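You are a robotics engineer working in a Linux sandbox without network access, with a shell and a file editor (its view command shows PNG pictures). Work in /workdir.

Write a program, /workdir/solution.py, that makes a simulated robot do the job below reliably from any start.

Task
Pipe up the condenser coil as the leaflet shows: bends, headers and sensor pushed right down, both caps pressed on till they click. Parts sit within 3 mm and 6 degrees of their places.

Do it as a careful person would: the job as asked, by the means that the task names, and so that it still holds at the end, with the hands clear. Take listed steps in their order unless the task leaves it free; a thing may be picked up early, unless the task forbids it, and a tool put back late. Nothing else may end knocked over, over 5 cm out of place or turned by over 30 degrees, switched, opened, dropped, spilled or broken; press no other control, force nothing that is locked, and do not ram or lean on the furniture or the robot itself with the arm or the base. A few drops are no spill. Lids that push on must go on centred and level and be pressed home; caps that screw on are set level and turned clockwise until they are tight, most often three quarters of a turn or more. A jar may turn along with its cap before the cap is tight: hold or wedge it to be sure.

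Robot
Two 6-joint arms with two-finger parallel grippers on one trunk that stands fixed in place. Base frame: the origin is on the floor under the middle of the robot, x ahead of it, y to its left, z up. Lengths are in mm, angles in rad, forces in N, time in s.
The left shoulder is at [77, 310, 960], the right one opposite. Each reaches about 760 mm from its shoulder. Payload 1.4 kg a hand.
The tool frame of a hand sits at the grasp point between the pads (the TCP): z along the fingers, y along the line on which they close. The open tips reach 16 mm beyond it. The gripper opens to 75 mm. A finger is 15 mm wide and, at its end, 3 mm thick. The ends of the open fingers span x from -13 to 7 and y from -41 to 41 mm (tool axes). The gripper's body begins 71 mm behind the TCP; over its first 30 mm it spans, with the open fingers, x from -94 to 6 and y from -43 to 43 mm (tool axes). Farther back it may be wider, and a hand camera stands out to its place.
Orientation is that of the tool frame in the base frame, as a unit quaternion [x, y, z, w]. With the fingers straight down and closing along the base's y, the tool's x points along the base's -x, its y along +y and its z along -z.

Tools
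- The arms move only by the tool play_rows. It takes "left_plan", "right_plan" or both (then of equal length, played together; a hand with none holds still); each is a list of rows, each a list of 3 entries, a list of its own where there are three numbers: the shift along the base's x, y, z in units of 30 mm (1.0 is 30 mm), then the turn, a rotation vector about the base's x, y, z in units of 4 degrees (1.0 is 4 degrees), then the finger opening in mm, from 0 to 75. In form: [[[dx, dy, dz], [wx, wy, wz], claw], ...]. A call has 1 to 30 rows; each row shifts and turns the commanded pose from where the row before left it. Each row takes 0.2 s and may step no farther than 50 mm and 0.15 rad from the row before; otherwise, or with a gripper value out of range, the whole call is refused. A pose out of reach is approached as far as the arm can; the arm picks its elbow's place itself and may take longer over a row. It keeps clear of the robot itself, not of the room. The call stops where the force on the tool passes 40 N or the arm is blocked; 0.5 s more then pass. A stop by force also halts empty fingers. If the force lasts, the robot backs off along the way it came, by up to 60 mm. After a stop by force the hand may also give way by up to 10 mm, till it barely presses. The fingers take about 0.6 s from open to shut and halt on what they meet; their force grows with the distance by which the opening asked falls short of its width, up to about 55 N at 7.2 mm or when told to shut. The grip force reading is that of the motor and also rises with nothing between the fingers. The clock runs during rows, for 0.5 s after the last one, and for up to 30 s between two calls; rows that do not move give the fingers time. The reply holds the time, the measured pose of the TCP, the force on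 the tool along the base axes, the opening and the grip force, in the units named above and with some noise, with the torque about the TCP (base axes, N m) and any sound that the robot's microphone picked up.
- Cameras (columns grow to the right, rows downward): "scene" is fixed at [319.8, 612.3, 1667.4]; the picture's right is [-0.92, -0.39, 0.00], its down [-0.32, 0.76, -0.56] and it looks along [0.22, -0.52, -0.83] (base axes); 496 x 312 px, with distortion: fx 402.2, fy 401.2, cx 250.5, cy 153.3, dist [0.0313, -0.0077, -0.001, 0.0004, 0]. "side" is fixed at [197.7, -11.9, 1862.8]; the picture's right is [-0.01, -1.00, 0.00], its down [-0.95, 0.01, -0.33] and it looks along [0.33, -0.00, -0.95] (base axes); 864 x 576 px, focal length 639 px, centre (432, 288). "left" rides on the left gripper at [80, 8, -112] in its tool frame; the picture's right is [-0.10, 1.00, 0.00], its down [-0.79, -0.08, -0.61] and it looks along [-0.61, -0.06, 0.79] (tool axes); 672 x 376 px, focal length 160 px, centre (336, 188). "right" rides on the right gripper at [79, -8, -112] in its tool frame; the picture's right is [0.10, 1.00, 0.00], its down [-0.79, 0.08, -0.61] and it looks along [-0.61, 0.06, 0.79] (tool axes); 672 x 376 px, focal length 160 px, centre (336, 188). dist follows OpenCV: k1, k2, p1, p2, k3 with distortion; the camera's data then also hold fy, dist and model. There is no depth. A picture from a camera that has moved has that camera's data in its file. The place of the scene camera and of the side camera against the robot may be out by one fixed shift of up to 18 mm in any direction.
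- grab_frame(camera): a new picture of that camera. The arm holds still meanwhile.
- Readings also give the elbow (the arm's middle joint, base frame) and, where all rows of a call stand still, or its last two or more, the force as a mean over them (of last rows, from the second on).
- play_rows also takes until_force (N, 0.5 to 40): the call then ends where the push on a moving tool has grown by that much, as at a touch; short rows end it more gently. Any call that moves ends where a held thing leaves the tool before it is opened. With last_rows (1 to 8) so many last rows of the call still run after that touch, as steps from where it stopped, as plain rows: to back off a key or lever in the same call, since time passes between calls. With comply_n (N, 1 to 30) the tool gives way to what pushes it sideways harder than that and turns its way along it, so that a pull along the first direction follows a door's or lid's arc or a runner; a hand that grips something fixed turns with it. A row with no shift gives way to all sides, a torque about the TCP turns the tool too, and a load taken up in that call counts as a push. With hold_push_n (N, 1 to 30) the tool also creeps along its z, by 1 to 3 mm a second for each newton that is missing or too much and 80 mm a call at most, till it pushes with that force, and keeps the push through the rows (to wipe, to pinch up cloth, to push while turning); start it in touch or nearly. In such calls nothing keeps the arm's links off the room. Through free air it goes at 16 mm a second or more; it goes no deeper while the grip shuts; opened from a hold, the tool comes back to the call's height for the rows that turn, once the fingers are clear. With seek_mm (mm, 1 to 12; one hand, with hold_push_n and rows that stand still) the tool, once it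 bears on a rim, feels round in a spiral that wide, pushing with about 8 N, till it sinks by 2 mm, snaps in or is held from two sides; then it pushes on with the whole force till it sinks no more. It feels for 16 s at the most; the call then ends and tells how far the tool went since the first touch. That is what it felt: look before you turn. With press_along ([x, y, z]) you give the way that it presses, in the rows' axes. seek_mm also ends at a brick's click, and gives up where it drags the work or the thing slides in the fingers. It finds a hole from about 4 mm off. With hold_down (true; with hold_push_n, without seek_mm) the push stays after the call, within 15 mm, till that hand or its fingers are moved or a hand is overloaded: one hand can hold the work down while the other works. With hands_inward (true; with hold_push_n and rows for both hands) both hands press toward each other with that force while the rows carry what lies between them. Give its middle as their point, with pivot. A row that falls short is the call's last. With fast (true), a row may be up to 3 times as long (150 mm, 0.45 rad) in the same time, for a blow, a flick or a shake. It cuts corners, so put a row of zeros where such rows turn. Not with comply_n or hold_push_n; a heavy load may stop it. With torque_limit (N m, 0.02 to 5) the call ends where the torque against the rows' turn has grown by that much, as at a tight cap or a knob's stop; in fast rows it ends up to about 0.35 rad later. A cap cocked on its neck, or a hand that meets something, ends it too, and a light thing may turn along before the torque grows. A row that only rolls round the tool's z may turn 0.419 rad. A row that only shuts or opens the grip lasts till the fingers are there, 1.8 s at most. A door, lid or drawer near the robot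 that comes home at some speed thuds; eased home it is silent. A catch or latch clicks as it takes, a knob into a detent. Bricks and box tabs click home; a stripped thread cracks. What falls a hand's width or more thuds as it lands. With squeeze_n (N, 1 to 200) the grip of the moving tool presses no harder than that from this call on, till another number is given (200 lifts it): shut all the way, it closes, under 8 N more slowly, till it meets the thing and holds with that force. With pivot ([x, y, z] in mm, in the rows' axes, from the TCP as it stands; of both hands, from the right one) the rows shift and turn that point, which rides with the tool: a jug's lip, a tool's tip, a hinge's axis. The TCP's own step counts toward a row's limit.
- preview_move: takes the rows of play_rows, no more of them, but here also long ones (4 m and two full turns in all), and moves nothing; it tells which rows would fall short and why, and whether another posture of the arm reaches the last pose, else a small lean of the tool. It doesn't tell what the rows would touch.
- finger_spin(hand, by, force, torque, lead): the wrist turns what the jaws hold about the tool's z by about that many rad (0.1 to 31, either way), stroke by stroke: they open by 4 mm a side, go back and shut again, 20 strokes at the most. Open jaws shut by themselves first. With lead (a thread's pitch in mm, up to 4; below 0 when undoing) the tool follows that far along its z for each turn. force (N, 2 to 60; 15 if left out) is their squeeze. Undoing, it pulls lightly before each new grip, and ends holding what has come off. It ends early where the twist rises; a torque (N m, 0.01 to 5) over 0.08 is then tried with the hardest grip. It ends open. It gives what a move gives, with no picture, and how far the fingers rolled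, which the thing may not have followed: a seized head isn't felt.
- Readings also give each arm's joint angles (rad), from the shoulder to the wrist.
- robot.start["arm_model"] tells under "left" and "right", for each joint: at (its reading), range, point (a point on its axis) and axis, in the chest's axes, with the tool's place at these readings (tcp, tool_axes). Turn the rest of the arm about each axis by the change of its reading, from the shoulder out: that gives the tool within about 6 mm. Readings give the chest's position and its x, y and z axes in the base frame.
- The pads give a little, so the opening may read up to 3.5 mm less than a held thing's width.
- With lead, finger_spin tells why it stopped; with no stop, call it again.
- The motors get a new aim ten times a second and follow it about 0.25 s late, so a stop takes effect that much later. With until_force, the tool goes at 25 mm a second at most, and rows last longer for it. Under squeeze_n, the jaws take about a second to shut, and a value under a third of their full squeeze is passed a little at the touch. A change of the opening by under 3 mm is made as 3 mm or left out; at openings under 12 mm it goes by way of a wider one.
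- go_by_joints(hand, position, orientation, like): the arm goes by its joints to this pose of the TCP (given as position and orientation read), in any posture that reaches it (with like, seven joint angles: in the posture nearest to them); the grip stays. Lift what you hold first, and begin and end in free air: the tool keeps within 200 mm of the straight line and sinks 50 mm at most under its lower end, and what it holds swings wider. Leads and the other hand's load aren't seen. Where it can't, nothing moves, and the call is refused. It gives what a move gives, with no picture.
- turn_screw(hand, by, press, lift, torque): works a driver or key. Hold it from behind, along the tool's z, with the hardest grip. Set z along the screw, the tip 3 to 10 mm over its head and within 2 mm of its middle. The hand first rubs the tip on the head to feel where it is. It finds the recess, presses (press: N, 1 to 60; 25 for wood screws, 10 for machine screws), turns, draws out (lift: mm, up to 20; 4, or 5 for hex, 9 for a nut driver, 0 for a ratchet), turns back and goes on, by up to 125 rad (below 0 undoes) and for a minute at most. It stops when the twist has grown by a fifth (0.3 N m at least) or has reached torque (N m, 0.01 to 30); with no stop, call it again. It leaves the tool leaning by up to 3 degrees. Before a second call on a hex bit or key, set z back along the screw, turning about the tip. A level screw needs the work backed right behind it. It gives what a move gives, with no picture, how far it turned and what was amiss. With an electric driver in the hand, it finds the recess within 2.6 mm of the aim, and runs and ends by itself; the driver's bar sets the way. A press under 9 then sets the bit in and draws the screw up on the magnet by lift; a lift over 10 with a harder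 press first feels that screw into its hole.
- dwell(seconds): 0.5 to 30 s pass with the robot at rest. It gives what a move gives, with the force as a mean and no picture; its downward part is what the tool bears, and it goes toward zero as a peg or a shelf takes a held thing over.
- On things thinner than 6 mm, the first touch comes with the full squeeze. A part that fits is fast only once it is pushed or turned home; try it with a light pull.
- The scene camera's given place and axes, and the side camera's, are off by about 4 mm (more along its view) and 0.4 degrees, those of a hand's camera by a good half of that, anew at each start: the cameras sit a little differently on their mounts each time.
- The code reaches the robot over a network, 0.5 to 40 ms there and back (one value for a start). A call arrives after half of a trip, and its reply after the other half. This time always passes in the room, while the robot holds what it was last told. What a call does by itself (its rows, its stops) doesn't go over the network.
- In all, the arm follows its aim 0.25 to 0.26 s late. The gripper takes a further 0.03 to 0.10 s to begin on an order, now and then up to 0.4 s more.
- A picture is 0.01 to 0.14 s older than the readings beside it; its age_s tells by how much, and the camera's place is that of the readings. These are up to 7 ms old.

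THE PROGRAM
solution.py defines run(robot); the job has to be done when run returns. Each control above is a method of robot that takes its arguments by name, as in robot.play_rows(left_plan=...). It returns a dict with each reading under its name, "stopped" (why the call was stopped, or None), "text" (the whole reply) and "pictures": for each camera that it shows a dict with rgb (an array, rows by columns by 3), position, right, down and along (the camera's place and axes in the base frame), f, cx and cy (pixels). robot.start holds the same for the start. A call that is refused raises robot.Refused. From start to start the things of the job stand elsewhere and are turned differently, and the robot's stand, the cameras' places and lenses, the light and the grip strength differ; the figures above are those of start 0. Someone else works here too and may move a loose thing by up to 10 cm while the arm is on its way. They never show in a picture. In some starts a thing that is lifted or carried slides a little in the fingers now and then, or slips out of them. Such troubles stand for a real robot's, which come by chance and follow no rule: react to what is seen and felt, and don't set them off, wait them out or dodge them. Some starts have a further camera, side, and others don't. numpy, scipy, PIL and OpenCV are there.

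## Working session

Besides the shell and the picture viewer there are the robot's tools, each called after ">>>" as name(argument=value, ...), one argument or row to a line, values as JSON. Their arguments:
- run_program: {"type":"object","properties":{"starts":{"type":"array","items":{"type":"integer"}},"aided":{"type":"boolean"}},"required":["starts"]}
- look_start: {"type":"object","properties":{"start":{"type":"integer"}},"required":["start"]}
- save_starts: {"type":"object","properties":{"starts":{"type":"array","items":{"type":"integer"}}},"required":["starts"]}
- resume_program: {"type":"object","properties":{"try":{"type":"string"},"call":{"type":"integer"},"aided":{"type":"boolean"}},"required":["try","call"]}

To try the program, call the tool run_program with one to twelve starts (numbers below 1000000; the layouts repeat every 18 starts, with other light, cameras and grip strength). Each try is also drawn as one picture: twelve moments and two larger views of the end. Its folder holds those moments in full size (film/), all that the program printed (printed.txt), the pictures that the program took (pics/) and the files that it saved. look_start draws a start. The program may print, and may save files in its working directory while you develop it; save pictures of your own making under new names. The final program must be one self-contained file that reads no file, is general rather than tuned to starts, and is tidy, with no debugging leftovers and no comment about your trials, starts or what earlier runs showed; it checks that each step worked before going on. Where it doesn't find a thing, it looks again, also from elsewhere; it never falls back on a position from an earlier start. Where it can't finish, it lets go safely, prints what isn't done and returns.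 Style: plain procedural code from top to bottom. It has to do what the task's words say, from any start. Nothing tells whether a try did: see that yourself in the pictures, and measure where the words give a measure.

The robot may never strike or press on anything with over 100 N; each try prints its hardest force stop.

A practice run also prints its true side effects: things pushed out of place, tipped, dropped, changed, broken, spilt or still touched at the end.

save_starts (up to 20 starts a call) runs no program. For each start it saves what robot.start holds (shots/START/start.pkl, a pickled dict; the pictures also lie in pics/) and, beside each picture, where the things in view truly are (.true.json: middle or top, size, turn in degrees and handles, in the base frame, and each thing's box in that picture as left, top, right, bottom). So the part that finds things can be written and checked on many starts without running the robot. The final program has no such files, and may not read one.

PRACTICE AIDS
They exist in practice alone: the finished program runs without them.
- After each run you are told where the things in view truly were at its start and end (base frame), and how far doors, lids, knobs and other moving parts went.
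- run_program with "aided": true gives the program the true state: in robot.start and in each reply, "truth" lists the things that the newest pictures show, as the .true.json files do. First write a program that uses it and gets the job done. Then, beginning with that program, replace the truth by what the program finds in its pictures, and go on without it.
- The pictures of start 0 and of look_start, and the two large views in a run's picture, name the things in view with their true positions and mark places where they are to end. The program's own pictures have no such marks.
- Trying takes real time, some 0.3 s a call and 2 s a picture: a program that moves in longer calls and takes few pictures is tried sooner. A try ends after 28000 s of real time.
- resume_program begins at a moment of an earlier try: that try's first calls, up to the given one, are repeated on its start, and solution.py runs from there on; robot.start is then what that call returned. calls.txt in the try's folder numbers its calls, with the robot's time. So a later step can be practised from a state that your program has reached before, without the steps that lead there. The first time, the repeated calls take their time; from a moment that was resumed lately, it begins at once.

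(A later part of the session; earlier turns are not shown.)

```bash
cd /workdir; cat p/a_head.py p/b_shapes.py p/c_vision.py
```

```text
"""Pipe up the condenser coil: bends, headers, caps and sensor, in the leaflet's order.

Lengths are in mm and poses are 4x4 matrices. Everything is reckoned in a world frame that is tied to the
coil: each hand picture that shows the coil also refines a model of how that arm differs from its readings.
"""
from types import SimpleNamespace

import cv2
import numpy as np
from scipy import ndimage
from scipy.spatial.transform import Rotation

S = SimpleNamespace()  # the robot, its last readings, the arms' state and the things found


class Trouble(Exception):
    """A step did not work, so things have to be looked at afresh."""


# ---------------------------------------------------------------- poses

def frame(R=np.eye(3), p=(0, 0, 0)):
    T = np.eye(4)
    T[:3, :3], T[:3, 3] = R, p
    return T


def turn(axis, angle):
    c, s = np.cos(angle), np.sin(angle)
    rows = {'x': [[1, 0, 0], [0, c, -s], [0, s, c]], 'y': [[c, 0, s], [0, 1, 0], [-s, 0, c]],
            'z': [[c, -s, 0], [s, c, 0], [0, 0, 1]]}
    return np.array(rows[axis])


def at(x, y, z, yaw=0):
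    return frame(turn('z', np.radians(yaw)), (x, y, z))


def up(z):
    return frame(p=(0, 0, z))


def inv(T):
    return frame(T[:3, :3].T, -T[:3, :3].T @ T[:3, 3])


def carry(T, X):
    return np.asarray(X, float) @ T[:3, :3].T + T[:3, 3]


def twist(v):
    return frame(Rotation.from_rotvec(v[3:]).as_matrix(), v[:3])


def untwist(T):
    return np.r_[T[:3, 3], Rotation.from_matrix(T[:3, :3]).as_rotvec()]


def adjoint(T):
    """Turns a small twist in the axes of T into the same motion in the axes that T is given in."""
    R = T[:3, :3]
    return np.block([[R, np.cross(T[:3, 3], R.T).T], [np.zeros((3, 3)), R]])


def spread(*sigma):
    """Covariance of a pose from three lengths and three angles in degrees."""
    return np.diag(np.r_[sigma[:3], np.radians(sigma[3:])] ** 2)


def yaw_of(T):
    return np.degrees(np.arctan2(T[1, 0], T[0, 0]))


def lean_of(T):
    return np.degrees(np.arccos(np.clip(T[2, 2], -1, 1)))


# ---------------------------------------------------------------- shapes: lists of (colour, corners of a convex piece)

GREY, COPPER, RED, BLUE, YELLOW, BLACK, SLATE, HIDDEN = range(8)
COLOUR = np.array([[150, 150, 146], [150, 98, 58], [165, 42, 42], [45, 95, 175], [190, 175, 30],
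                   [50, 50, 50], [75, 90, 110], [60, 60, 60]], float)
TABLE, MOUTH, BLOCK = 740.0, 853.5, 755.0  # heights of the table, the coil's tube mouths and the holders
PITCH, ROW, PLATE = 38.1, 33.0, -17.9
MOUTHS = np.array([[(1 - row) * ROW, (3.75 - col - (row == 1) / 2) * PITCH, 0] for row in range(3) for col in range(8)])
WELL = np.array([30.1, -167.0, 5.2])
RINGS = [(RED, MOUTHS[0]), (RED, MOUTHS[4]), (BLUE, MOUTHS[19]), (BLUE, MOUTHS[23]), (YELLOW, WELL * [1, 1, 0])]


def ring(centre, radius, axis=(0, 0, 1), n=28):
    axis = np.array(axis, float)
    u = np.cross(axis, [0, 1, 0] if abs(axis[1]) < 0.9 else [1, 0, 0])
    u /= np.linalg.norm(u)
    t = np.arange(n) * 2 * np.pi / n
    return np.add(centre, 1.004 * radius * (np.outer(np.cos(t), u) + np.outer(np.sin(t), np.cross(axis, u))))


def loft(colour, sections):
    return [(colour, np.vstack(pair)) for pair in zip(sections, sections[1:])]


def turned(colour, profile, origin=(0, 0, 0), axis=(0, 0, 1)):
    return loft(colour, [ring(np.add(origin, np.multiply(axis, z)), r, axis) for z, r in profile])


def box(colour, low, high):
    return [(colour, np.array([[x, y, z] for x in (low[0], high[0]) for y in (low[1], high[1])
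                               for z in (low[2], high[2])], float))]


def moved(shape, T):
    return [(colour, carry(T, X)) for colour, X in shape]


def coil_shape():
    shape = [(colour, ring(centre + [0, 0, PLATE], 13.3)) for colour, centre in RINGS]
    for centre in MOUTHS:
        shape += turned(COPPER, [(0, 8.55), (-2.8, 7.12), (-13.4, 7.12), (PLATE, 6.05)], centre)
    return shape + turned(COPPER, [(0, 5.4), (PLATE - WELL[2], 5.4)], WELL)


def bend_shape():
    r, half, straight = 6.0, PITCH / 2, 17.6
    arc = [ring((half * np.cos(a), 0, straight + half * np.sin(a)), r, (-np.sin(a), 0, np.cos(a)))
           for a in np.linspace(0, np.pi, 13)]
    return loft(COPPER, [ring((half, 0, 0), r)] + arc + [ring((-half, 0, 0), r)])


def header_shape(colour, r, stub):
    shape = turned(COPPER, [(60, stub), (75, stub), (95, stub)])
    for s in (1, -1):
        shape += turned(COPPER, [(1.1, 6.05), (15, 6.05), (35, 6.05), (60, 6.05)], (s * 2 * PITCH, 0, 0))
        for paint, stations in ((COPPER, (0, 13, 27.3)), (colour, (27.3, 42, 57.1)), (COPPER, (57.1, 72, 88.8))):
            shape += turned(paint, [(s * x, r) for x in stations], (0, 0, 60), (1, 0, 0))
    return shape


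FINGER = np.array([[16, 3, -8, 3.5, 3], [0, 4.4, -21, 5.6, 5.5], [-28, 6, -43, 14, 10], [-52, 7, -69, 24, 16],
                   [-60, 7, -94, 26, 16]])  # z, front x, back x, thickness at the front and at the back


def gripper_shape(opening):
    y = opening / 2
    shape = box(HIDDEN, (-94, -43, -90), (6, 43, -60)) + box(HIDDEN, (-100, -y - 30, -62), (6, y + 30, -51))
    for s in (1, -1):
        shape += loft(BLACK, [np.array([[f, s * y, z], [f, s * (y + t), z], [b, s * (y + u), z], [b, s * y, z]])
                              for z, f, b, t, u in FINGER[:4]])
    return shape + turned(HIDDEN, [(-85, 30), (-150, 30)], (-44, 0, 0))


COIL = coil_shape()
COIL_BODY = [piece for x, y, z in ((53, 183, PLATE), (66, 203, -77), (68, 217, -103))
             for piece in box(GREY, (-x, -y, TABLE - MOUTH), (x, y, z))]
LEAFLET = box(GREY, (135, -200, TABLE - MOUTH), (400, 235, 100))
CAPS = {'inlet header': 'red cap', 'outlet header': 'blue cap'}
SHAPES = {
    'bend': bend_shape(),
    'inlet header': header_shape(RED, 9.25, 7.6),
    'outlet header': header_shape(BLUE, 7.7, 5.95),
    'red cap': turned(RED, [(0, 11), (17.2, 10), (18, 9.2)]),
    'blue cap': turned(BLUE, [(0, 9.3), (17.2, 8.3), (18, 7.5)]),
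    'sensor': (turned(GREY, [(0, 3), (24.9, 3)]) + turned(YELLOW, [(24.9, 6.2), (26.2, 7.55), (45.4, 7.55), (46.7, 6.2)])
               + turned(BLACK, [(46.7, 4.7), (53.1, 4.7), (53.7, 4.1)])),
}


# ---------------------------------------------------------------- fitting shapes to pictures

SWELL = 0.3  # how far, in pixels, blur and shading may shift all of an outline outwards or inwards


def view(picture):
    U, _, V = np.linalg.svd(np.array([picture['right'], picture['down'], picture['along']]).T)
    return SimpleNamespace(T=frame(U @ V, picture['position']), rgb=np.array(picture['rgb']), blind=[],
                           f=np.array([picture['f'], picture.get('fy', picture['f'])]), dist=picture.get('dist'),
                           c=np.array([picture['cx'], picture['cy']]) - 0.5)


def pixels(v, X):
    """Where points given in the camera's axes appear in its picture."""
    x = X[..., :2] / np.maximum(X[..., 2:], 1.0)
    if v.dist is not None:
        k1, k2, p1, p2, k3 = v.dist
        a, b, r = x[..., 0], x[..., 1], np.minimum((x * x).sum(-1), 2)
        g = 1 + k1 * r + k2 * r ** 2 + k3 * r ** 3
        x = np.stack([a * g + 2 * p1 * a * b + p2 * (r + 2 * a * a), b * g + p1 * (r + 2 * b * b) + 2 * p2 * a * b], -1)
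    return x * v.f + v.c


def sample(image, uv):
    flat = uv.reshape(-1, uv.shape[-2], 2).astype(np.float32)
    parts = [cv2.remap(image, flat[k:k + 30000], None, cv2.INTER_LINEAR, borderMode=cv2.BORDER_REPLICATE)
             for k in range(0, len(flat), 30000)]
    return np.concatenate(parts).reshape(uv.shape[:-1] + image.shape[2:])


def paint(v, shape, T, others, fine):
    """A map of the colour expected at each pixel (plus 16 on the shape itself), and the shape's piece outlines."""
    h, w = v.rgb.shape[:2]
    pieces, own = [*shape, *others, *v.blind], len(shape)
    ends = np.cumsum([0] + [len(X) for _, X in pieces])
    X = np.vstack([X for _, X in pieces])
    W = np.vstack([carry(T, X[:ends[own]]), X[ends[own]:]])
    C = carry(inv(v.T), W)
    uv = pixels(v, C)
    low, high = (pick.reduceat(np.c_[uv, C[:, 2], W[:, 2]], ends[:-1]) for pick in (np.minimum, np.maximum))
    first, last = np.maximum(low[:own, :2].min(0) - 4, 0), np.minimum(high[:own, :2].max(0) + 4, (w, h))
    shown = (low[:, 2] > 12) & (high[:, :2] > first).all(1) & (low[:, :2] < last).all(1)
    beneath = (high[:, 3] - low[:, 3] < 1e-6) | (high[:, 3] < min(low[:own, 3].min(), v.T[2, 3]))
    depth = np.linalg.norm(np.add.reduceat(C, ends[:-1]), axis=1) / np.diff(ends) + 1000 * beneath
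    label, hulls = np.zeros((h * fine, w * fine), np.uint8), []
    for k in sorted(np.flatnonzero(shown), key=lambda k: -depth[k]):
        colour, rim = pieces[k][0], ends[k] + cv2.convexHull(uv[ends[k]:ends[k + 1]].astype(np.float32), returnPoints=False)[:, 0]
        cv2.fillConvexPoly(label, np.round(((uv[rim] + 0.5) * fine - 0.5) * 16).astype(np.int32), int(colour + 16 * (k < own)), 8, 4)
        if k < own and colour != GREY:
            hulls.append((colour, X[rim], uv[rim]))
    return label, hulls


def outline(v, shape, T, others=(), fine=3):
    """Visible edge points, one to a pixel: rows of point (3), pixel (2), normal (2), colour inside and outside."""
    label, hulls = paint(v, shape, T, others, fine)
    rows = [np.zeros((0, 8))]
    for colour, X, uv in hulls:
        side = np.roll(uv, -1, 0) - uv
        length = np.hypot(*side.T) + 1e-9
        run = np.r_[0, np.cumsum(length)]
        t = np.arange(0.5, run[-1], 1.0)
        k = np.searchsorted(run, t) - 1
        a = ((t - run[k]) / length[k])[:, None]
        rows.append(np.c_[X[k] * (1 - a) + np.roll(X, -1, 0)[k] * a, uv[k] + side[k] * a,
                          side[k, 1] / length[k], -side[k, 0] / length[k], np.full(len(k), colour)])
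    o = np.vstack(rows)
    o = o[((o[:, 3:5] > 4) & (o[:, 3:5] < np.array(v.rgb.shape[1::-1]) - 5)).all(1)]
    steps = np.array([-1.6, -0.6, 0.7, 1.5, 2.3])[:, None, None]
    across = ((o[:, 3:5] + steps * o[:, 5:7] + 0.5) * fine).astype(int)
    seen = label[across[..., 1], across[..., 0]]
    beyond = seen[2] % 16
    clean = (seen[:2] == o[:, 7] + 16).all(0) & (seen[2:] % 16 == beyond).all(0) & (beyond != o[:, 7]) & (beyond != HIDDEN)
    return np.c_[o, beyond][clean]


def contrast(o):
    """The change of hue expected across each edge point, or of brightness where the hue is alike.

    Against the pale background brightness counts a little too, as the rim of a shiny part is often dark.
    """
    step = COLOUR[o[:, 7].astype(int)] - COLOUR[o[:, 8].astype(int)]
    hue = step - step.mean(1, keepdims=True)
    size = np.linalg.norm(hue, axis=1, keepdims=True)
    return np.where(size > 35, hue / np.maximum(size, 1) - 0.08 * (o[:, 8:] == GREY), np.sign(step.mean(1, keepdims=True)) / 4)


def edges(v, o, reach):
    """How far along its normal each edge point truly lies, and how strong the edge is there."""
    d = np.arange(-reach - 1, reach + 1.01, 0.5)
    spots = (o[:, None, 3:5] + d[:, None] * o[:, None, 5:7]).astype(np.float32)
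    profile = cv2.remap(v.rgb.astype(np.float32), spots, None, cv2.INTER_CUBIC, borderMode=cv2.BORDER_REPLICATE)
    g = np.einsum('nkc,nc->nk', profile[:, :-2] - profile[:, 2:], contrast(o))
    k = np.argmax(g[:, 1:-1] * np.exp(-0.5 * (d[2:-2] / reach) ** 2), 1) + 1
    a, b, c = (g[np.arange(len(g)), k + step] for step in (-1, 0, 1))
    return d[k + 1] + 0.25 * np.clip((a - c) / np.minimum(a - 2 * b + c, -1e-6), -2, 2), b


def edge_motion(v, T, o):
    """How each edge point moves along its normal with a twist of the shape, and with a swelling of the outline."""
    A = inv(v.T) @ T
    C, n = carry(A, o[:, :3]), o[:, 5:7] * v.f
    g = np.c_[n / C[:, 2:], -(n * C[:, :2]).sum(1) / C[:, 2] ** 2] @ A[:3, :3]
    return np.c_[g, np.cross(o[:, :3], g), np.ones(len(o))]


def fit(views, shape, T, cov, reaches=(4, 3, 2, 1.5, 1.5), others=(), expected=None):
    """Refine a pose from its outlines. cov is the doubt about the expected pose (T if none), in the shape's axes."""
    expected = T if expected is None else expected
    prior = np.zeros((7, 7))
    prior[:6, :6], prior[6, 6] = np.linalg.inv(cov), 1 / SWELL ** 2
    for reach in reaches:
        seen = [(v, o) for v, o in ((v, outline(v, shape, T, others)) for v in views) if len(o)]
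        if not seen:
            return SimpleNamespace(T=expected, cov=cov, score=0.0, count=0, points=0)
        d, strength = np.hstack([edges(v, o, reach) for v, o in seen])
        J = np.vstack([edge_motion(v, T, o) for v, o in seen])
        x, x0 = np.zeros(7), np.r_[untwist(inv(T) @ expected), 0]
        for _ in range(5):
            w = np.clip((strength - 2) / 8, 0, 1) / (1 + ((d - J @ x) / (reach / 5)) ** 2) * 2 / reach ** 2
            H = J.T @ (J * w[:, None]) + prior
            x = np.linalg.solve(H, J.T @ (w * d) + prior @ x0)
        T = T @ twist(x[:6])
    good = (abs(d - J @ x) < 0.6) & (strength > 4)
    return SimpleNamespace(T=T, cov=np.linalg.inv(H)[:6, :6], score=good.mean(), count=good.sum(), points=len(good))


def grid(span, step):
    axes = [np.arange(-(s // step), s // step + 1) * step for s in span]
    return np.stack(np.meshgrid(*axes), -1).reshape(-1, len(span))


def search(v, shape, T, cov, span, step=2, others=(), tries=3):
    """Fit a shape that may lie as far as span from T along each of the world's axes."""
    o = outline(v, shape, T, others)
    if len(o) < 10:
        return fit([v], shape, T, cov, others=others)
    o = o[::max(1, len(o) // 200)]
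    shifts, soft, n = grid(span, step) @ T[:3, :3], cv2.GaussianBlur(v.rgb.astype(np.float32), (0, 0), 1.5), 1.5 * o[:, 5:7]
    uv = pixels(v, carry(inv(v.T) @ T, o[:, :3] + shifts[:, None]))
    merit = np.clip(((sample(soft, uv - n) - sample(soft, uv + n)) * contrast(o)).sum(2), -20, 20).mean(1)
    fits = []
    for _ in range(tries):
        best = shifts[merit.argmax()]
        merit[np.linalg.norm(shifts - best, axis=1) < 2.5 * step] = -99
        fits.append(fit([v], shape, T @ frame(p=best), cov, (4, 3, 3, 2, 1.5, 1.5), others, T))
    return max(fits, key=worth)


def worth(f):
    return f.count * f.score


def hue(rgb):
    return 3 * (rgb - rgb.mean(-1, keepdims=True)) / (rgb.sum(-1, keepdims=True) + 30)


def likeness(v, colour):
    """For each pixel, how much it looks like that colour (0 to 1)."""
    if not hasattr(v, 'like'):
        h = cv2.GaussianBlur(hue(v.rgb.astype(np.float32)), (0, 0), 0.6)
        h -= np.median(h[::4, ::4].reshape(-1, 3), 0)
        size, v.like = np.linalg.norm(h, axis=-1), {}
        for c in (COPPER, RED, BLUE, YELLOW, SLATE):
            ideal = hue(COLOUR[c]).astype(np.float32)
            full = np.linalg.norm(ideal)
            angle = np.arccos(np.clip(h @ ideal / (size + 1e-6) / full, -1, 1))
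            vivid = np.clip(size / full * 2.5 - 0.3, 0, 1) * (np.clip(size / full * 4 - 1.4, 0, 1) if c == BLUE else 1)
            v.like[c] = (255 * vivid * np.exp(-0.5 * (angle / 0.27) ** 2)).astype(np.uint8)
        v.like[GREY] = 255 - np.max([v.like[c] for c in (COPPER, RED, BLUE, YELLOW)], 0)
    return v.like[colour] / np.float32(255)


def spot_coil(v, centre, span, yaws):
    """A rough pose of the coil, from where its mouths and its five coloured rings match the picture."""
    marks = [(COPPER, m + [0, 0, -5]) for m in MOUTHS] + [(GREY, m + [0, PITCH / 2, -12]) for m in MOUTHS]
    marks += [(colour, p) for colour, c in RINGS for p in ring(c + [0, 0, PLATE], 10.5, n=10)]
    colours, points = np.array([m[0] for m in marks]), np.array([m[1] for m in marks])
    images, found = {c: likeness(v, c) for c in set(colours)}, []
    for yaw in yaws:
        for places in np.array_split(centre + grid(span, 3), 12):
            uv = pixels(v, carry(inv(v.T), places[:, None] + carry(at(0, 0, 0, yaw), points)))
            merit = sum(sample(image, uv[:, colours == c]).sum(1) for c, image in images.items())
            found.append((merit.max(), at(*places[merit.argmax()], yaw)))
    return max(found, key=lambda f: f[0])[1]
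```

```bash
cd /workdir; cat p/d_arm.py p/e_move.py
```

```text
# ---------------------------------------------------------------- the arms

SIDE = {'left': 1, 'right': -1}
UPPER, FORE, WRIST, HAND, OFFSET = 264.0, 252.2, 73.85, 166.45, 43.85
LOW = np.radians([-147, -87, 16.6, -87, 3, -116.5])
HIGH = np.radians([172, 117, 174, 87, 177, 116.5])
BERTH = np.array([0, 0, -90, 0, 18, 0])  # degrees to keep from these limits: the elbow may be straight, the wrist not
STIFFNESS = np.array([80, 80, 80, 10, 10, 10]) * 1000.0  # N mm per rad
FRICTION = np.radians([0.35, 0.75, 0.8, 0.5, 0.4, 0.5])  # how far a joint trails its command
PLAY = np.radians([0.15, 0.04, 0.01, 0.01, 0.02, 0.03])  # how far a link trails its motor
FLEX = np.radians([0, 0.14, -0.14, 0.54, 1.53, 0]) / 1000  # how far a link sags, per N mm of a 1 kg hand
# The unknowns of an arm: joint offsets, the pose of its base and the pose of its camera on the hand.
USUAL = np.r_[np.radians([0, 0, 0.7, 0, 0, 0]), 0, 0, 0, np.radians([0, -1.05, 0]), np.zeros(6)]
DOUBT = np.r_[np.radians([0.5, 0.4, 0.5, 1.5, 1.5, 2]), 14, 14, 3, np.radians([0.3, 0.3, 0.4]),
              2, 1.7, 1.5, np.radians([0.2, 0.2, 0.2])]
SCATTER = spread(0.4, 0.4, 0.35, 0.1, 0.1, 0.08)  # what the model leaves unexplained, at the tool


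def shoulder(hand):
    return np.array([60, 300 * SIDE[hand], 960.0])


def bearing_of(hand, T):
    return np.degrees(np.arctan2(*(T[:3, 3] - shoulder(hand))[1::-1]))


def forward(hand, q):
    s, pitch = SIDE[hand], q[1] + q[2] + q[3]
    slopes, links = np.array([q[1], q[1] + q[2] - 0.24, pitch]), np.array([UPPER, FORE, WRIST])
    A = turn('z', -s * q[0])
    R = A @ turn('y', pitch) @ turn('x', -s * (q[4] - np.pi / 2)) @ turn('z', -s * q[5])
    return frame(R, shoulder(hand) + A @ [20 + links @ np.sin(slopes), 0, links @ np.cos(slopes)] + R @ [OFFSET, 0, HAND])


def inverse(hand, T):
    """Joint angles for one pose or many, and the reach that the arm has to spare."""
    s, R = SIDE[hand], T[..., :3, :3]
    w = T[..., :3, 3] - R @ [OFFSET, 0, HAND] - shoulder(hand)
    bearing = np.arctan2(w[..., 1], w[..., 0])
    c, n = np.cos(bearing)[..., None], np.sin(bearing)[..., None]
    ahead, aside = c * R[..., 0, :] + n * R[..., 1, :], c * R[..., 1, :] - n * R[..., 0, :]
    pitch = np.arctan2(ahead[..., 2], R[..., 2, 2]) % (2 * np.pi)
    r, h = np.hypot(w[..., 0], w[..., 1]) - 20 - WRIST * np.sin(pitch), w[..., 2] - WRIST * np.cos(pitch)
    elbow = np.arccos(np.clip((r * r + h * h - UPPER ** 2 - FORE ** 2) / (2 * UPPER * FORE), -1, 1))
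    lift = np.arctan2(r, h) - np.arctan2(FORE * np.sin(elbow), UPPER + FORE * np.cos(elbow))
    q = np.stack([-s * bearing, lift, elbow + 0.24, pitch - lift - elbow - 0.24,
                  np.pi / 2 + s * np.arcsin(np.clip(aside[..., 2], -1, 1)), -s * np.arctan2(aside[..., 0], aside[..., 1])], -1)
    return q, UPPER + FORE - np.hypot(r, h)


def jacobian(hand, q):
    """The tool's twist, in its own axes, for each joint."""
    back = inv(forward(hand, q))
    return np.array([untwist(back @ forward(hand, q + step)) for step in 1e-5 * np.eye(6)]).T / 1e-5


def torques(hand, q, force, point=(0, 0, 0)):
    """The joint torques of a force (base axes) at a point of the tool."""
    force = forward(hand, q)[:3, :3].T @ force
    return jacobian(hand, q).T @ np.r_[force, np.cross(point, force)]


def pointing(x, y, z, bearing, tilt, roll=0):
    """A tool pose whose fingers lean from straight down towards a bearing; at roll 0 the camera is underneath."""
    return frame(turn('z', np.radians(bearing)) @ turn('y', np.radians(180 - tilt)) @ turn('z', np.radians(roll)), (x, y, z))


def read_pose(hand):
    q = np.delete(np.array(S.reading[hand + '_joint angles']), 2)
    return frame(forward(hand, q)[:3, :3], S.reading[hand + '_position'])


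def set_up_arm(hand):
    T = read_pose(hand)
    q = inverse(hand, T)[0]
    S.arms[hand] = SimpleNamespace(
        q=q, command=T, opening=75.0, held=None, model=USUAL.copy(), cov=np.diag(DOUBT ** 2), drift=np.eye(4),
        mount=inv(T) @ view(S.reading['pictures'][hand]).T, slack=np.zeros(6), settled=0)


def base_error(hand):
    pivot = frame(p=shoulder(hand))
    return pivot @ twist(S.arms[hand].model[6:12]) @ inv(pivot)


def joint_error(hand, q):
    arm = S.arms[hand]
    return arm.model[:6] + FLEX * torques(hand, q, [0, 0, -9.81], (-44, 0, -120)) - PLAY * arm.slack


def tool_pose(hand, q=None):
    """Where the tool truly is at these joint readings."""
    q = S.arms[hand].q if q is None else q
    return base_error(hand) @ forward(hand, q + joint_error(hand, q)) @ S.arms[hand].drift


def camera_mount(hand):
    return S.arms[hand].mount @ twist(S.arms[hand].model[12:])


def joints_for(hand, T):
    """The joint readings at which the tool truly is at T."""
    q = inverse(hand, inv(base_error(hand)) @ T @ inv(S.arms[hand].drift))[0]
    return np.clip(q - joint_error(hand, q - joint_error(hand, q)), LOW, HIGH)


def margin(hand, T):
    """How far poses are from the end of the arm's reach (mm) and from the limits of its joints (degrees)."""
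    q, reach = inverse(hand, inv(base_error(hand)) @ T)
    q = q - S.arms[hand].model[:6]
    return np.minimum(reach, (np.degrees(np.minimum(q - LOW, HIGH - q)) - BERTH).min(-1))


def take_reading(reading):
    S.reading = reading
    S.heard += [line for line in reading['text'].split('\n') if line.startswith('heard')]
    for hand, arm in S.arms.items():
        arm.q = inverse(hand, read_pose(hand))[0]
        arm.slack = np.clip((commanded(hand) - arm.q) / np.radians(0.1), -1, 1)


def commanded(hand):
    return inverse(hand, S.arms[hand].command)[0]


def play(hand, joints, opening=None, **options):
    """Command these joint angles, one row each. Returns why the call was stopped, if it was."""
    arm = S.arms[hand]
    arm.opening = arm.opening if opening is None else float(opening)
    for first in range(0, len(joints), 30):
        rows, aim = [], arm.command
        for q in joints[first:first + 30]:
            T = forward(hand, np.clip(q, LOW, HIGH))
            T[:3, 3] = aim[:3, 3] + (T[:3, 3] - aim[:3, 3]).round(1)  # as the robot rounds it
            spin = Rotation.from_matrix(T[:3, :3] @ aim[:3, :3].T).as_rotvec(degrees=True)
            rows.append([((T[:3, 3] - aim[:3, 3]) / 30).tolist(), (spin / 4).tolist(), arm.opening])
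            aim = T
        try:
            reading = S.robot.play_rows(**{hand + '_plan': rows}, **options)
        except S.robot.Refused as refusal:
            raise Trouble(f'a move was refused ({refusal})')
        arm.command = aim
        take_reading(reading)
        if reading['stopped'] or 'out of reach' in reading['text']:  # the robot goes on from where it has got to
            arm.command, arm.settled = read_pose(hand), 0
            note('STOP', reading['stopped'] or reading['text'][reading['text'].index('out of reach'):][:150])
        if reading['stopped']:
            return reading['stopped']
    return None


def steps(hand, q0, q1, length=30, angle=0.11):
    """Joint angles from q0 to q1, so close that no row moves or turns the tool by more than is given."""
    count = 1
    while True:
        way = np.linspace(q0, q1, count + 1)
        poses = [forward(hand, q) for q in way]
        moves = np.array([untwist(inv(a) @ b) for a, b in zip(poses, poses[1:])])
        excess = max(np.linalg.norm(moves[:, :3], axis=1).max() / length, np.linalg.norm(moves[:, 3:], axis=1).max() / angle)
        if excess <= 1:
            return list(way[1:])
        count = max(count + 1, int(count * excess))


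def glance(hand):
    """A picture from a hand's camera, placed by the arm's model."""
    arm = S.arms[hand]
    v = view(S.robot.grab_frame(camera=hand)['pictures'][hand])
    arm.q, arm.drift = inverse(hand, v.T @ inv(arm.mount))[0], np.eye(4)
    place_view(hand, v)
    return v


def look(hand):
    """A glance. If it shows the coil, its place and the arm's model are corrected by that."""
    arm, v = S.arms[hand], glance(hand)
    mount = camera_mount(hand)
    A = np.hstack([jacobian(hand, arm.q), adjoint(inv(tool_pose(hand)) @ frame(p=shoulder(hand))), adjoint(mount)])
    to_coil = -adjoint(inv(S.coil) @ tool_pose(hand))
    A = to_coil @ A
    cov = A @ arm.cov @ A.T + to_coil @ SCATTER @ to_coil.T
    others = standing() + held_shape(hand, v.T)
    if np.trace(cov[:3, :3]) > 6 ** 2:
        start = spot_coil(v, S.coil[:3, 3], (48, 48, 24), [yaw_of(S.coil)])
        found = fit([v], COIL, start, cov, (6, 5, 4, 3, 2, 2, 1.5, 1.5), others, S.coil)
    else:
        found = fit([v], COIL, S.coil, cov, (3, 2, 1.5, 1.5), others)
    v.anchored = found.score > 0.55 and found.count > 100
    if v.anchored:
        gain = arm.cov @ A.T @ np.linalg.inv(cov)
        arm.model = arm.model + gain @ untwist(inv(S.coil) @ found.T)
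        arm.cov = arm.cov - gain @ (cov - found.cov) @ gain.T
        arm.drift = inv(tool_pose(hand)) @ S.coil @ inv(found.T) @ v.T @ inv(camera_mount(hand))
        place_view(hand, v)
    return v


def place_view(hand, v):
    T = tool_pose(hand)
    v.T, v.blind = T @ camera_mount(hand), moved(gripper_shape(S.reading[hand + '_width']), T)


def standing(skip=()):
    """The pieces of all parts that are not in a hand, in the world's axes."""
    parts = [part for part in S.parts if part.T is not None and not any(part is other for other in skip)]
    return [piece for part in parts for piece in moved(part.shape, part.T)]


def scenery(skip=()):
    return standing(skip) + moved(COIL + COIL_BODY, S.coil) + S.fixtures


def held_shape(hand, camera):
    part = S.arms[hand].held
    return moved(part.shape, camera @ part.grip) if part else []


# ---------------------------------------------------------------- moving without touching

CORNER, CELL, CELLS = np.array([100, -750]), 2.0, (450, 750)
GAPS = (0, 2, 4, 6, 8, 12)
NEVER = -1000.0
LENS = np.array([80.0, 0, -112])
TREMOR = np.radians([0.3, 0.95, -0.85, 0.3, -0.35, 0.35])  # about each joint's friction, phased so that the tool moves little


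def gripper_points(opening):
    """Points on the fingers, the body and the camera, in the tool's axes."""
    points = []
    for z in np.r_[16:-20:-4, -20:-61:-8]:
        front, back, t, u = (np.interp(-z, -FINGER[:, 0], column) for column in FINGER[:, 1:].T)
        for a in np.linspace(0, 1, int((front - back) / 8) + 2):
            points += [[front + (back - front) * a, s * (opening / 2 + y), z] for y in (0, t + (u - t) * a) for s in (1, -1)]
    points += [[x, y, z] for x in np.linspace(-94, 6, 9) for y in np.linspace(-43, 43, 8) for z in (-68, -85)
               if z == -68 or x in (-94, 6) or abs(y) == 43]
    points += [p for z in (-105, -130, -160, -190, -220) for p in ring((-44, 0, z), 30, n=12)]
    points += [[x, 0, z] for x in range(-10, 80, 10) for z in (-130, -120)]
    camera = np.array([[0, 1, 0], [-0.79, 0, -0.61], [-0.61, 0, 0.79]])
    points += [LENS + np.array([a, b, c]) @ camera for a in np.linspace(-24, 24, 7) for b in (-16, -8, 0, 8, 16)
               for c in (-32, -24, -16, -8, 0) if b == -16 or c == 0]
    return np.array(points)


def relief(skip=(), taking=()):
    """Height maps of the table with all that is on it, grown by each of the GAPS.

    The sensor falls over at a touch, so it is grown three times as much unless it is to be taken.
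    """
    frail = [part for part in S.parts if part.kind == 'sensor' and part.T is not None and not part.seated
             and not any(part is other for other in [*skip, *taking])]
    firm = height_map(scenery(skip) + moved(LEAFLET, S.coil), TABLE)
    wary = height_map([piece for part in frail for piece in moved(part.shape, part.T)], 0)
    return [np.maximum(grown(firm, gap), grown(wary, 3 * gap)) for gap in GAPS]


def height_map(pieces, floor):
    """The rack and the holders are drawn a little low, as the fingertips may brush them."""
    heights = np.full(CELLS, floor, np.float32)
    for top, X in sorted(((X[:, 2].max() - 2 * (colour == SLATE), X) for colour, X in pieces), key=lambda piece: piece[0]):
        uv = ((X[:, :2] - CORNER)[:, ::-1] / CELL * 16).astype(np.int32)
        cv2.fillConvexPoly(heights, cv2.convexHull(uv), float(top), 8, 4)
    return heights


def grown(heights, gap):
    return cv2.dilate(heights, cv2.getStructuringElement(cv2.MORPH_ELLIPSE, (gap + 1, gap + 1))) + gap


def least_gap(maps, W):
    """For each row of points, the widest of the GAPS that they keep, or -5 if they touch."""
    i, j = np.moveaxis(np.clip(np.round((W[..., :2] - CORNER) / CELL).astype(int), 0, np.array(CELLS) - 1), -1, 0)
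    gaps = np.full(len(W), -5.0)
    for gap, heights in zip(GAPS, maps):
        gaps[(W[..., 2] > heights[i, j]).all(1)] = gap
    return gaps


def clearance(maps, poses, points):
    """The same for points that ride with each of these poses."""
    return np.concatenate([least_gap(maps, points @ some[:, :3, :3].transpose(0, 2, 1) + some[:, None, :3, 3])
                           for some in np.array_split(poses, len(poses) // 300 + 1)])


def in_sight(maps, poses, spot):
    """For each tool pose, how free the camera's view is of a spot given in the tool's axes (0 to 1)."""
    lines = [np.linspace(np.add(spot, (0, y, 0)), LENS + (0, y, 0), 26)[5:] for y in (-9, 0, 9)]
    return np.mean([np.interp(clearance(maps, poses, line), [-5, 0, 4], [0, 0.7, 1]) for line in lines], 0)


def reach_merit(hand, poses, lifts=(0, 20)):
    """How well tool poses suit an arm; far below 0 if not at all."""
    reach = np.min([margin(hand, up(z) @ poses) for z in lifts], 0)
    wrist = poses[:, :3, 3] + poses[:, :3, :3] @ [-OFFSET, 0, -HAND]
    return np.where((reach > -1) & (wrist[:, 1] * SIDE[hand] > -80), np.interp(reach, [-1, 2, 8, 20], [-200, 0, 20, 30]), NEVER)


def fitness(hand, poses, maps, points):
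    """The same, together with the room that these points of the hand have."""
    merit = reach_merit(hand, poses)
    ok = merit > NEVER
    merit[ok] += np.interp(clearance(maps, poses[ok], points), [-5, 0, 2, 4, 8], [NEVER, -25, 0, 15, 22])
    return merit


def hand_points(hand):
    arm = S.arms[hand]
    load = [X[::4] for _, X in held_shape(hand, camera_mount(hand))]
    return np.vstack([gripper_points(max(arm.opening, S.reading[hand + '_width']))] + load)


def rest_pose(hand):
    return pointing(330, 370 * SIDE[hand], 1010, 0, 10)


def raised(hand, T, height):
    """T lifted by that height, and drawn towards the shoulder as far as is needed to stay in reach."""
    inward = (shoulder(hand) - T[:3, 3]) * [1, 1, 0]
    options = np.array([frame(p=inward / np.linalg.norm(inward) * d + [0, 0, height]) @ T for d in range(0, 200, 10)])
    return options[np.argmax(inverse(hand, inv(base_error(hand)) @ options)[1] > 3)]


def travel(hand, T, opening=None):
    """Take the tool to T through free air, by the lowest way that keeps clear of everything."""
    arm, maps = S.arms[hand], relief()
    points, here = hand_points(hand), tool_pose(hand)
    best = None
    for first, last in sorted(((a, b) for a in (0, 30, 70, 120, 200) for b in (0, 30, 70, 120, 200)), key=sum):
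        stops = [raised(hand, pose, height) for pose, height in ((here, first), (T, last)) if height] + [T]
        way = [commanded(hand)]
        for stop in stops:
            way += steps(hand, way[-1], joints_for(hand, stop))
        error = base_error(hand), joint_error(hand, way[-1])
        fine = np.array([error[0] @ forward(hand, q + error[1]) for a, b in zip(way, way[1:]) for q in np.linspace(a, b, 5)[1:]])
        gaps = np.minimum(clearance(maps, fine, points), clearance(maps, up(-8) @ fine, points) + 6)
        from_ends = np.minimum(*(np.linalg.norm(fine[:, :3, 3] - end[:3, 3], axis=1) for end in (here, T)))
        lack = np.maximum(np.minimum(from_ends / 3 - 5, 12) - gaps, 0).sum()
        if best is None or lack < best[0]:
            best = lack, way[1:]
        if lack == 0:
            break
    arm.drift, arm.settled = np.eye(4), 0
    if best[0] > 0: note('lack', best[0])
    if play(hand, eased(best[1]), opening):
        raise Trouble('a move was stopped')


def use(hand):
    """Park the hand that was last at work, unless it is this one."""
    if S.busy not in (hand, None):
        travel(S.busy, rest_pose(S.busy))
    S.busy = hand


def eased(way):
    """The same way with a gentle end."""
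    return way if len(way) < 2 else way[:-1] + [0.4 * way[-2] + 0.6 * way[-1], 0.1 * way[-2] + 0.9 * way[-1], way[-1]]


def trembling(way, first, last):
    sizes = np.linspace(first, last, len(way))
    return [q + (-1) ** k * size * TREMOR for k, (q, size) in enumerate(zip(way, sizes))]


def glide(hand, T, step=3, force=0, point=(0, 0, 0)):
    """A short straight move. A tremor that fades at its end keeps the joints from sticking short of T.

    With a force, each joint is commanded as far ahead as it will yield when that point of the tool presses down.
    """
    arm = S.arms[hand]
    arm.slack = np.zeros(6)
    goal = joints_for(hand, T)
    goal = goal + torques(hand, goal, [0, 0, -force], point) / STIFFNESS
    way = steps(hand, commanded(hand), goal, step, 0.04)
    way = way + [goal] * (len(way) % 2)
    stopped = play(hand, trembling(way, 1.4, 1.8) + trembling([goal] * 14, 1.8, 0.6) + [goal])
    arm.slack = np.zeros(6)
    return stopped


def miss(hand, T, point):
    return carry(tool_pose(hand), point) - carry(T, point)


def settle(hand, T, point, within=1.5, tries=4, height=4):
    """Glide to T in free air. Where the arm comes to rest is taken for its command, which cancels its sag."""
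    arm = S.arms[hand]
    if margin(hand, T) < -2:
        raise Trouble('a pose is out of reach')
    for _ in range(tries):
        if glide(hand, T) or np.linalg.norm(miss(hand, T, point)) > 30:
            arm.command, arm.settled = read_pose(hand), 0
            raise Trouble('the arm is held up')
        trust, arm.settled = max(0.9 / (1 + arm.settled), 0.3), arm.settled + 1
        arm.command = forward(hand, arm.q * trust + commanded(hand) * (1 - trust))
        error = miss(hand, T, point)
        note('settle', error)
        if np.hypot(*error[:2]) < within and abs(error[2]) < height:
            break


def set_fingers(hand, opening):
    play(hand, [commanded(hand)] * 2, opening)
    return S.reading[hand + '_width']
```

```bash
cd /workdir; cat p/f_survey.py
```

```text
# ---------------------------------------------------------------- finding the things

STEP = 4.0
NEAR, FAR = np.array([290, -560, TABLE + 4]), np.array([860, 600, 944])  # the corners of the space that is searched
COUNT = {'bend': 10}
TURNS = {'bend': (0, 180), 'inlet header': (0, 180), 'outlet header': (0, 180)}  # the other parts are round
UPRIGHT = {  # how high a part's foot may be, how it may be turned, and how much of its outline has to fit
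    'bend': (3, range(0, 180, 10), 0.55),
    'inlet header': (5, range(0, 180, 3), 0.5),
    'outlet header': (5, range(0, 180, 3), 0.5),
    'red cap': (0, [0], 0.65),
    'blue cap': (0, [0], 0.65),
    'sensor': (0, [0], 0.6),
}


def survey_poses(hand, again):
    """Three views of the coil, which show how the arm errs, and three of the table; or other views of the table."""
    (x, y), s = S.coil[:2, 3], SIDE[hand]
    if again:
        return [pointing(350, y / 2 + s * 130, 960, -s * 10, 5), pointing(560, y + s * 250, 960, -s * 20, 30),
                pointing(640, y + s * 410, 930, -s * 20, 35), pointing(480, s * 450, 960, s * 10, 20)]
    return [pointing(x - 110, y + s * 110, 960, -s * 20, 35), pointing(x - 60, y + s * 90, 950, -s * 15, 45, 80),
            pointing(x - 90, y + s * 60, 950, -s * 20, 45, -70), pointing(490, y / 2 + s * 110, 980, -s * 15, 26),
            pointing(600, y + s * 330, 950, 0, 40), pointing(420, y / 2 + s * 330, 1000, 0, 18)]


def fixed_views():
    """Pictures from the fixed cameras, each placed by how it sees the coil."""
    views = []
    for name in [name for name in ('scene', 'side') if name in S.robot.start['pictures']]:
        v = view(S.robot.grab_frame(camera=name)['pictures'][name])
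        A = adjoint(inv(S.coil) @ v.T)
        start = spot_coil(v, S.coil[:3, 3], (18, 18, 0), [yaw_of(S.coil)])
        found = fit([v], COIL, start, A @ spread(6, 6, 8, 0.4, 0.4, 0.4) @ A.T, (2, 1.5, 1.5), standing(), S.coil)
        v.T = S.coil @ inv(found.T) @ v.T
        views.append(v)
    return views


def tour(again=False):
    views = []
    for hand in SIDE:
        use(hand)
        for T in survey_poses(hand, again):
            options = np.array([raised(hand, T, height) for height in (0, 20, 40, 60)])
            travel(hand, options[clearance(relief(), up(-15) @ options, gripper_points(75)).argmax()], 75)
            views.append(look(hand))
            keep('s', views[-1])
    use(None)
    return views + fixed_views()


def close_views(hand, place, more=()):
    """Pictures of a place from three sides, as near and as unhindered as can be. more are further pieces to keep clear of."""
    views, maps, points = [], relief(), gripper_points(75)
    safe = [np.maximum(heights, grown(height_map(more, 0), gap)) for heights, gap in zip(maps, GAPS)]
    use(hand)
    for side in (-50, 0, 50):
        options = []
        for spot in ((60, 0, 10), (45, 0, 40), (35, 0, 75), (35, 0, 120)):
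            poses = np.array([pointing(*place, bearing_of(hand, frame(p=place)) + side + b, tilt) @ frame(p=np.negative(spot))
                              for b in (-16, 0, 16) for tilt in (5, 20, 35, 50)])
            options += zip(fitness(hand, up(-12) @ poses, safe, points) + 50 * in_sight(maps, poses, spot) - spot[2] / 5, poses)
        merit, T = max(options, key=lambda option: option[0])
        if merit > NEVER / 2:
            travel(hand, T, 75)
            views.append(look(hand))
            keep('close', views[-1])
    return views


def colour_volume(views, colours, low, high, step=STEP):
    """For each small cell of a box, how far the views agree that it has each colour, where no known thing is in the way."""
    x, y = np.meshgrid(np.arange(low[0], high[0], step), np.arange(low[1], high[1], step), indexing='ij')
    heights = np.arange(low[2], high[2], step)
    total = {c: np.zeros((len(heights),) + x.shape, np.float32) for c in colours}
    weight = np.full((len(heights),) + x.shape, 0.3, np.float32)
    for v in views:
        images, free = {c: likeness(v, c) for c in colours}, []
        for coil in (COIL + COIL_BODY, COIL):
            free.append((paint(v, moved(coil, S.coil) + standing(), np.eye(4), [], 1)[0] == 0).astype(np.float32))
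            free[-1][[0, -1]] = free[-1][:, [0, -1]] = 0
        free = [cv2.erode(mask, np.ones((5, 5))) for mask in free]
        for k, z in enumerate(heights):
            C = carry(inv(v.T), np.dstack([x, y, np.full(x.shape, z)]))
            uv = pixels(v, C)
            trust = sample(free[int(z > MOUTH + PLATE)], uv) * (C[..., 2] > 20) / (1 + (C[..., 2] / v.f[0] / 2.5) ** 4)
            weight[k] += trust
            for c in colours:
                total[c][k] += trust * sample(images[c], uv)
    x, y = x - S.coil[0, 3], y - S.coil[1, 3]
    weight[:, (x > 115) & (y > -200) & (y < 250) | (x > 190) & (abs(y) < 300)] = np.inf  # the leaflet has these colours too
    return SimpleNamespace(low=np.array(low), step=step, share={c: np.moveaxis(total[c] / weight, 0, 2) for c in colours})


def skeleton(shape):
    """Weighted, coloured points: along the middle of a shape, and beside it, where that colour should be lacking."""
    marks = []
    for colour, X in shape:
        a, b = X[:len(X) // 2].mean(0), X[len(X) // 2:].mean(0)
        count = int(round(np.linalg.norm(b - a) / 6))
        for t in (np.arange(count) + 0.5) / max(count, 1) if colour not in (GREY, BLACK) else ():
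            middle, radius = a + (b - a) * t, np.linalg.norm(X[0] - a)
            marks += [[1, colour, *middle]]
            marks += [[-0.12, colour, *p] for p in ring(middle, radius + 9, (b - a) / np.linalg.norm(b - a), 6)]
    marks = np.array(marks)
    colours = set(marks[:, 1])
    for colour in colours:
        own = marks[:, 1] == colour
        marks[own, 0] /= (marks[own, 0] > 0).sum() * len(colours)
    return marks


def colours_of(kinds):
    return sorted({int(colour) for kind in kinds for colour in skeleton(SHAPES[kind])[:, 1]})


def upright_matches(volume, kind):
    """The places that suit a part standing on the table or in a holder, as (merit, pose)."""
    (foot, yaws, _), marks, pad = UPRIGHT[kind], skeleton(SHAPES[kind]), 32
    padded = {c: np.pad(np.moveaxis(volume.share[c], 2, 0), ((0, 0), (pad, pad), (pad, pad))) for c in colours_of([kind])}
    nz, nx, ny = np.subtract(padded[marks[0, 1]].shape, (0, 2 * pad, 2 * pad))
    merits = np.zeros((len(yaws), nx, ny), np.float32)
    for merit, yaw in zip(merits, yaws):
        cells = np.round(carry(at(0, 0, TABLE + foot - NEAR[2], yaw), marks[:, 2:]) / STEP).astype(int)
        for (weight, colour), (i, j, k) in zip(marks[:, :2], cells):
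            merit += weight * padded[colour][np.clip(k, 0, nz - 1), pad + i:pad + i + nx, pad + j:pad + j + ny]
    best, which = merits.max(0), merits.argmax(0)
    peaks = np.argwhere((best == cv2.dilate(best, np.ones((9, 9)))) & (best > 0.36))
    return [(best[i, j], at(NEAR[0] + i * STEP, NEAR[1] + j * STEP, TABLE + foot, yaws[which[i, j]])) for i, j in peaks]


def tumbled_matches(volume, kind):
    """The same for a part that lies any way round, best first: random poses through likely cells, bred by selection."""
    marks, colour, count = skeleton(SHAPES[kind]), colours_of([kind])[-1], 1200
    seeds = marks[(marks[:, 0] > 0) & (marks[:, 1] == colour), 2:]
    soft = ndimage.uniform_filter(volume.share[colour], 3)
    peaks = np.argwhere((soft == ndimage.maximum_filter(soft, 7)) & (soft > 0.25))
    found = []
    for peak in sorted(peaks, key=lambda cell: -soft[tuple(cell)])[:10]:
        R = Rotation.from_quat(S.random.normal(size=(count, 4))).as_matrix()
        p = volume.low + peak * volume.step - np.einsum('nij,nj->ni', R, S.random.choice(seeds, count) - middle_of(kind))
        for size in (1, 1, 0.7, 0.5, 0.3, 0.2, 0.1, 0):
            cells = ((marks[:, 2:] - middle_of(kind)) @ R.transpose(0, 2, 1) + p[:, None] - volume.low) / volume.step
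            merit = sum(marks[marks[:, 1] == c, 0] @ ndimage.map_coordinates(volume.share[c], cells[:, marks[:, 1] == c].T, order=1)
                        for c in colours_of([kind]))
            keep_on = np.repeat(np.argsort(-merit)[:40], count // 40)
            R = Rotation.from_rotvec(S.random.normal(0, 0.2 * size, (count, 3))).as_matrix() @ R[keep_on]
            p = S.random.normal(0, 3 * size, (count, 3)) + p[keep_on]
        found.append((merit.max(), frame(R[0], p[0] - R[0] @ middle_of(kind))))
    return sorted(found, key=lambda match: -match[0])


def middle_of(kind):
    return np.mean([X.mean(0) for colour, X in SHAPES[kind] if colour not in (GREY, BLACK)], 0)


def find_fixtures(views):
    """The slate-coloured rack and holders, as rows of small boxes."""
    slate = (colour_volume(views, [SLATE], (*NEAR[:2], BLOCK), (*FAR[:2], BLOCK + 1)).share[SLATE][..., 0] > 0.4).astype(np.uint8)
    slate = cv2.morphologyEx(cv2.morphologyEx(slate, cv2.MORPH_CLOSE, np.ones((3, 3))), cv2.MORPH_OPEN, np.ones((3, 3)))
    count, label = cv2.connectedComponents(slate)
    boxes = []
    for k in range(1, count):
        (x, y), size, yaw = cv2.minAreaRect(np.argwhere(label == k).astype(np.float32) * STEP)
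        if size[0] * size[1] > 900:
            xs, ys = (np.linspace(-side / 2, side / 2, int(side / 22) + 2) for side in size)
            tiles = [box(SLATE, (a, b, TABLE), (c, d, BLOCK))[0] for a, c in zip(xs, xs[1:]) for b, d in zip(ys, ys[1:])]
            boxes += moved(tiles, at(NEAR[0] + x, NEAR[1] + y, 0, yaw))
    return boxes


def missing(kind):
    return COUNT.get(kind, 1) - sum(part.kind == kind for part in S.parts)


def new_part(kind, T):
    S.parts.append(SimpleNamespace(kind=kind, shape=SHAPES[kind], T=T, seated=False, done=False))
    return S.parts[-1]


def forget(part):
    S.parts = [other for other in S.parts if other is not part]


def near_hand(place):
    return 'left' if place[1] > 0 else 'right'


def nearest(views, place, count):
    """Of the views that show a place, those that show it largest."""
    def size(v):
        C = carry(inv(v.T), place)
        inside = C[2] > 0 and (abs(pixels(v, C) - v.c) < v.c - 20).all()
        return inside * v.f[0] / np.linalg.norm(C)

    return sorted(views, key=size, reverse=True)[:count]


def find_upright(views):
    """Find the loose parts that stand upright, the large ones first. Returns those that fit too poorly to be kept."""
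    S.parts, doubtful = [part for part in S.parts if part.seated], []
    for kinds in (('inlet header', 'outlet header'), ('bend', 'red cap', 'blue cap', 'sensor')):
        kinds = list(filter(missing, kinds))
        volume = kinds and colour_volume(views, colours_of(kinds), NEAR, (*FAR[:2], 842))
        for kind in kinds:
            for merit, T in sorted(upright_matches(volume, kind), key=lambda match: -match[0]):
                if missing(kind) and all(apart(SHAPES[kind], T, part) > 10 for part in S.parts):
                    new_part(kind, T).merit = merit
    S.fixtures = find_fixtures(views)
    for part in [part for part in S.parts if not part.seated]:
        f = fit(nearest(views, part.T[:3, 3], 8), part.shape, part.T, resting(part.T, 3, 2, 5), (2, 1.5, 1.5), scenery([part]))
        part.T, part.score = f.T, f.score
        if f.score < UPRIGHT[part.kind][2]:
            note('doubtful', part.kind, part.merit, f.score, f.T[:3, 3])
            forget(part)
            doubtful += [part] if f.score > 0.35 else []
    return doubtful


def levelled(kind, T):
    """The nearest pose in which a part stands or lies flat."""
    above = T[2, :3]
    flat = above * (abs(above) == abs(above).max() if kind in TURNS or abs(above[2]) > 0.7 else [1, 1, 0])
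    return T @ frame(p=middle_of(kind)) @ twist(np.r_[0, 0, 0, np.cross(flat / np.linalg.norm(flat), above)]) @ frame(p=-middle_of(kind))


def fit_tumbled(views, kind, place):
    """The best fit of a part that lies any way round near a place, or None."""
    shape, others, reaches, closest = SHAPES[kind], scenery(), (5, 4, 3, 2, 1.5, 1.5), nearest(views, place, 3)
    span = 25 + max(np.linalg.norm(X - middle_of(kind), axis=1).max() for _, X in shape)
    volume = colour_volume(nearest(views, place, 7), colours_of([kind]), np.maximum(place - span, NEAR - 3), place + span, 3)
    starts = [T for _, T in tumbled_matches(volume, kind)[:4]]
    if not starts:
        return None
    if kind in TURNS:
        starts += [levelled(kind, T) for T in starts]
    else:  # the colours of a short part do not tell which way it points
        turns = [np.eye(3), turn('x', np.pi)] + [turn('z', a) @ turn('x', np.pi / 2) for a in np.radians(range(0, 360, 30))]
        starts = [frame(R, carry(starts[0], middle_of(kind)) - R @ middle_of(kind)) for R in turns]
    best = max((fit(closest, shape, T, spread(4, 4, 4, 10, 10, 10), reaches, others) for T in starts), key=worth)
    T = levelled(kind, best.T)
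    flat = fit(closest, shape, T, resting(T, 3, 3, 5), reaches, others)
    note('stray', kind, best.score, best.count, best.T[:3, 3], best.T[2, :3], 'flat', flat.score, flat.count)
    best = flat if 1.15 * worth(flat) > worth(best) else best
    for v in closest: keep('stray', v, Tp=best.T, kind=kind)
    best.T = up(max(TABLE - min(X[:, 2].min() for _, X in moved(shape, best.T)), 0)) @ best.T
    return best


def look_into(views, kind, T):
    """Look closely at where a part may lie, and keep it if it fits well. Returns it in a list if it fits poorly."""
    place = carry(T, middle_of(kind))
    views += close_views(near_hand(place), place, moved(SHAPES[kind], up(10) @ T))
    f = fit_tumbled(views, kind, place)
    if f and f.score > 0.5 and f.count > 40 and all(apart(SHAPES[kind], f.T, other) > 7 for other in S.parts):
        part = new_part(kind, f.T)
        if f.score < 0.62:
            forget(part)
            return [part]
    return []


def find_stray(views, kind):
    """Look into the places where a missing part may lie, until it is found. Returns the doubtful finds."""
    seen, doubtful = [], []
    for merit, T in tumbled_matches(colour_volume(views, colours_of([kind]), NEAR, FAR), kind):
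        place = carry(T, middle_of(kind))
        if missing(kind) and merit > 0.25 and len(seen) < 2 + missing(kind) and all(np.linalg.norm(place - p) > 25 for p in seen):
            note('maybe', kind, merit, place)
            seen.append(place)
            doubtful += look_into(views, kind, T)
    return doubtful


def apart(shape, T, part):
    """The least distance between the middle lines of a shape and of a part."""
    a, b = (carry(pose, marks[marks[:, 0] > 0, 2:]) for pose, marks in ((T, skeleton(shape)), (part.T, skeleton(part.shape))))
    return np.linalg.norm(a[:, None] - b, axis=2).min()


def resting(T, sideways, height, yaw):
    """The doubt, in its own axes, about the pose of something that rests on a level surface."""
    A = adjoint(frame(T[:3, :3].T))
    return A @ spread(sideways, sideways, height, 0.4, 0.4, yaw) @ A.T


def survey():
    """Find all loose parts afresh; any that are missing are sought from elsewhere and in any pose."""
    views = tour()
    doubtful = find_upright(views)
    if any(map(missing, SHAPES)):
        views += tour(again=True)
        doubtful = find_upright(views)
    note('survey', [(kind, missing(kind)) for kind in SHAPES if missing(kind)], *['%s %.2f %.2f' % (p.kind[:3], p.merit, p.score) for p in S.parts if not p.seated])
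    for kind in filter(missing, ('inlet header', 'outlet header', 'bend', 'red cap', 'blue cap', 'sensor')):
        doubtful = find_stray(views, kind) + doubtful
    for part in doubtful:
        if missing(part.kind) and all(apart(part.shape, part.T, other) > 10 for other in S.parts):
            S.parts.append(part)
```

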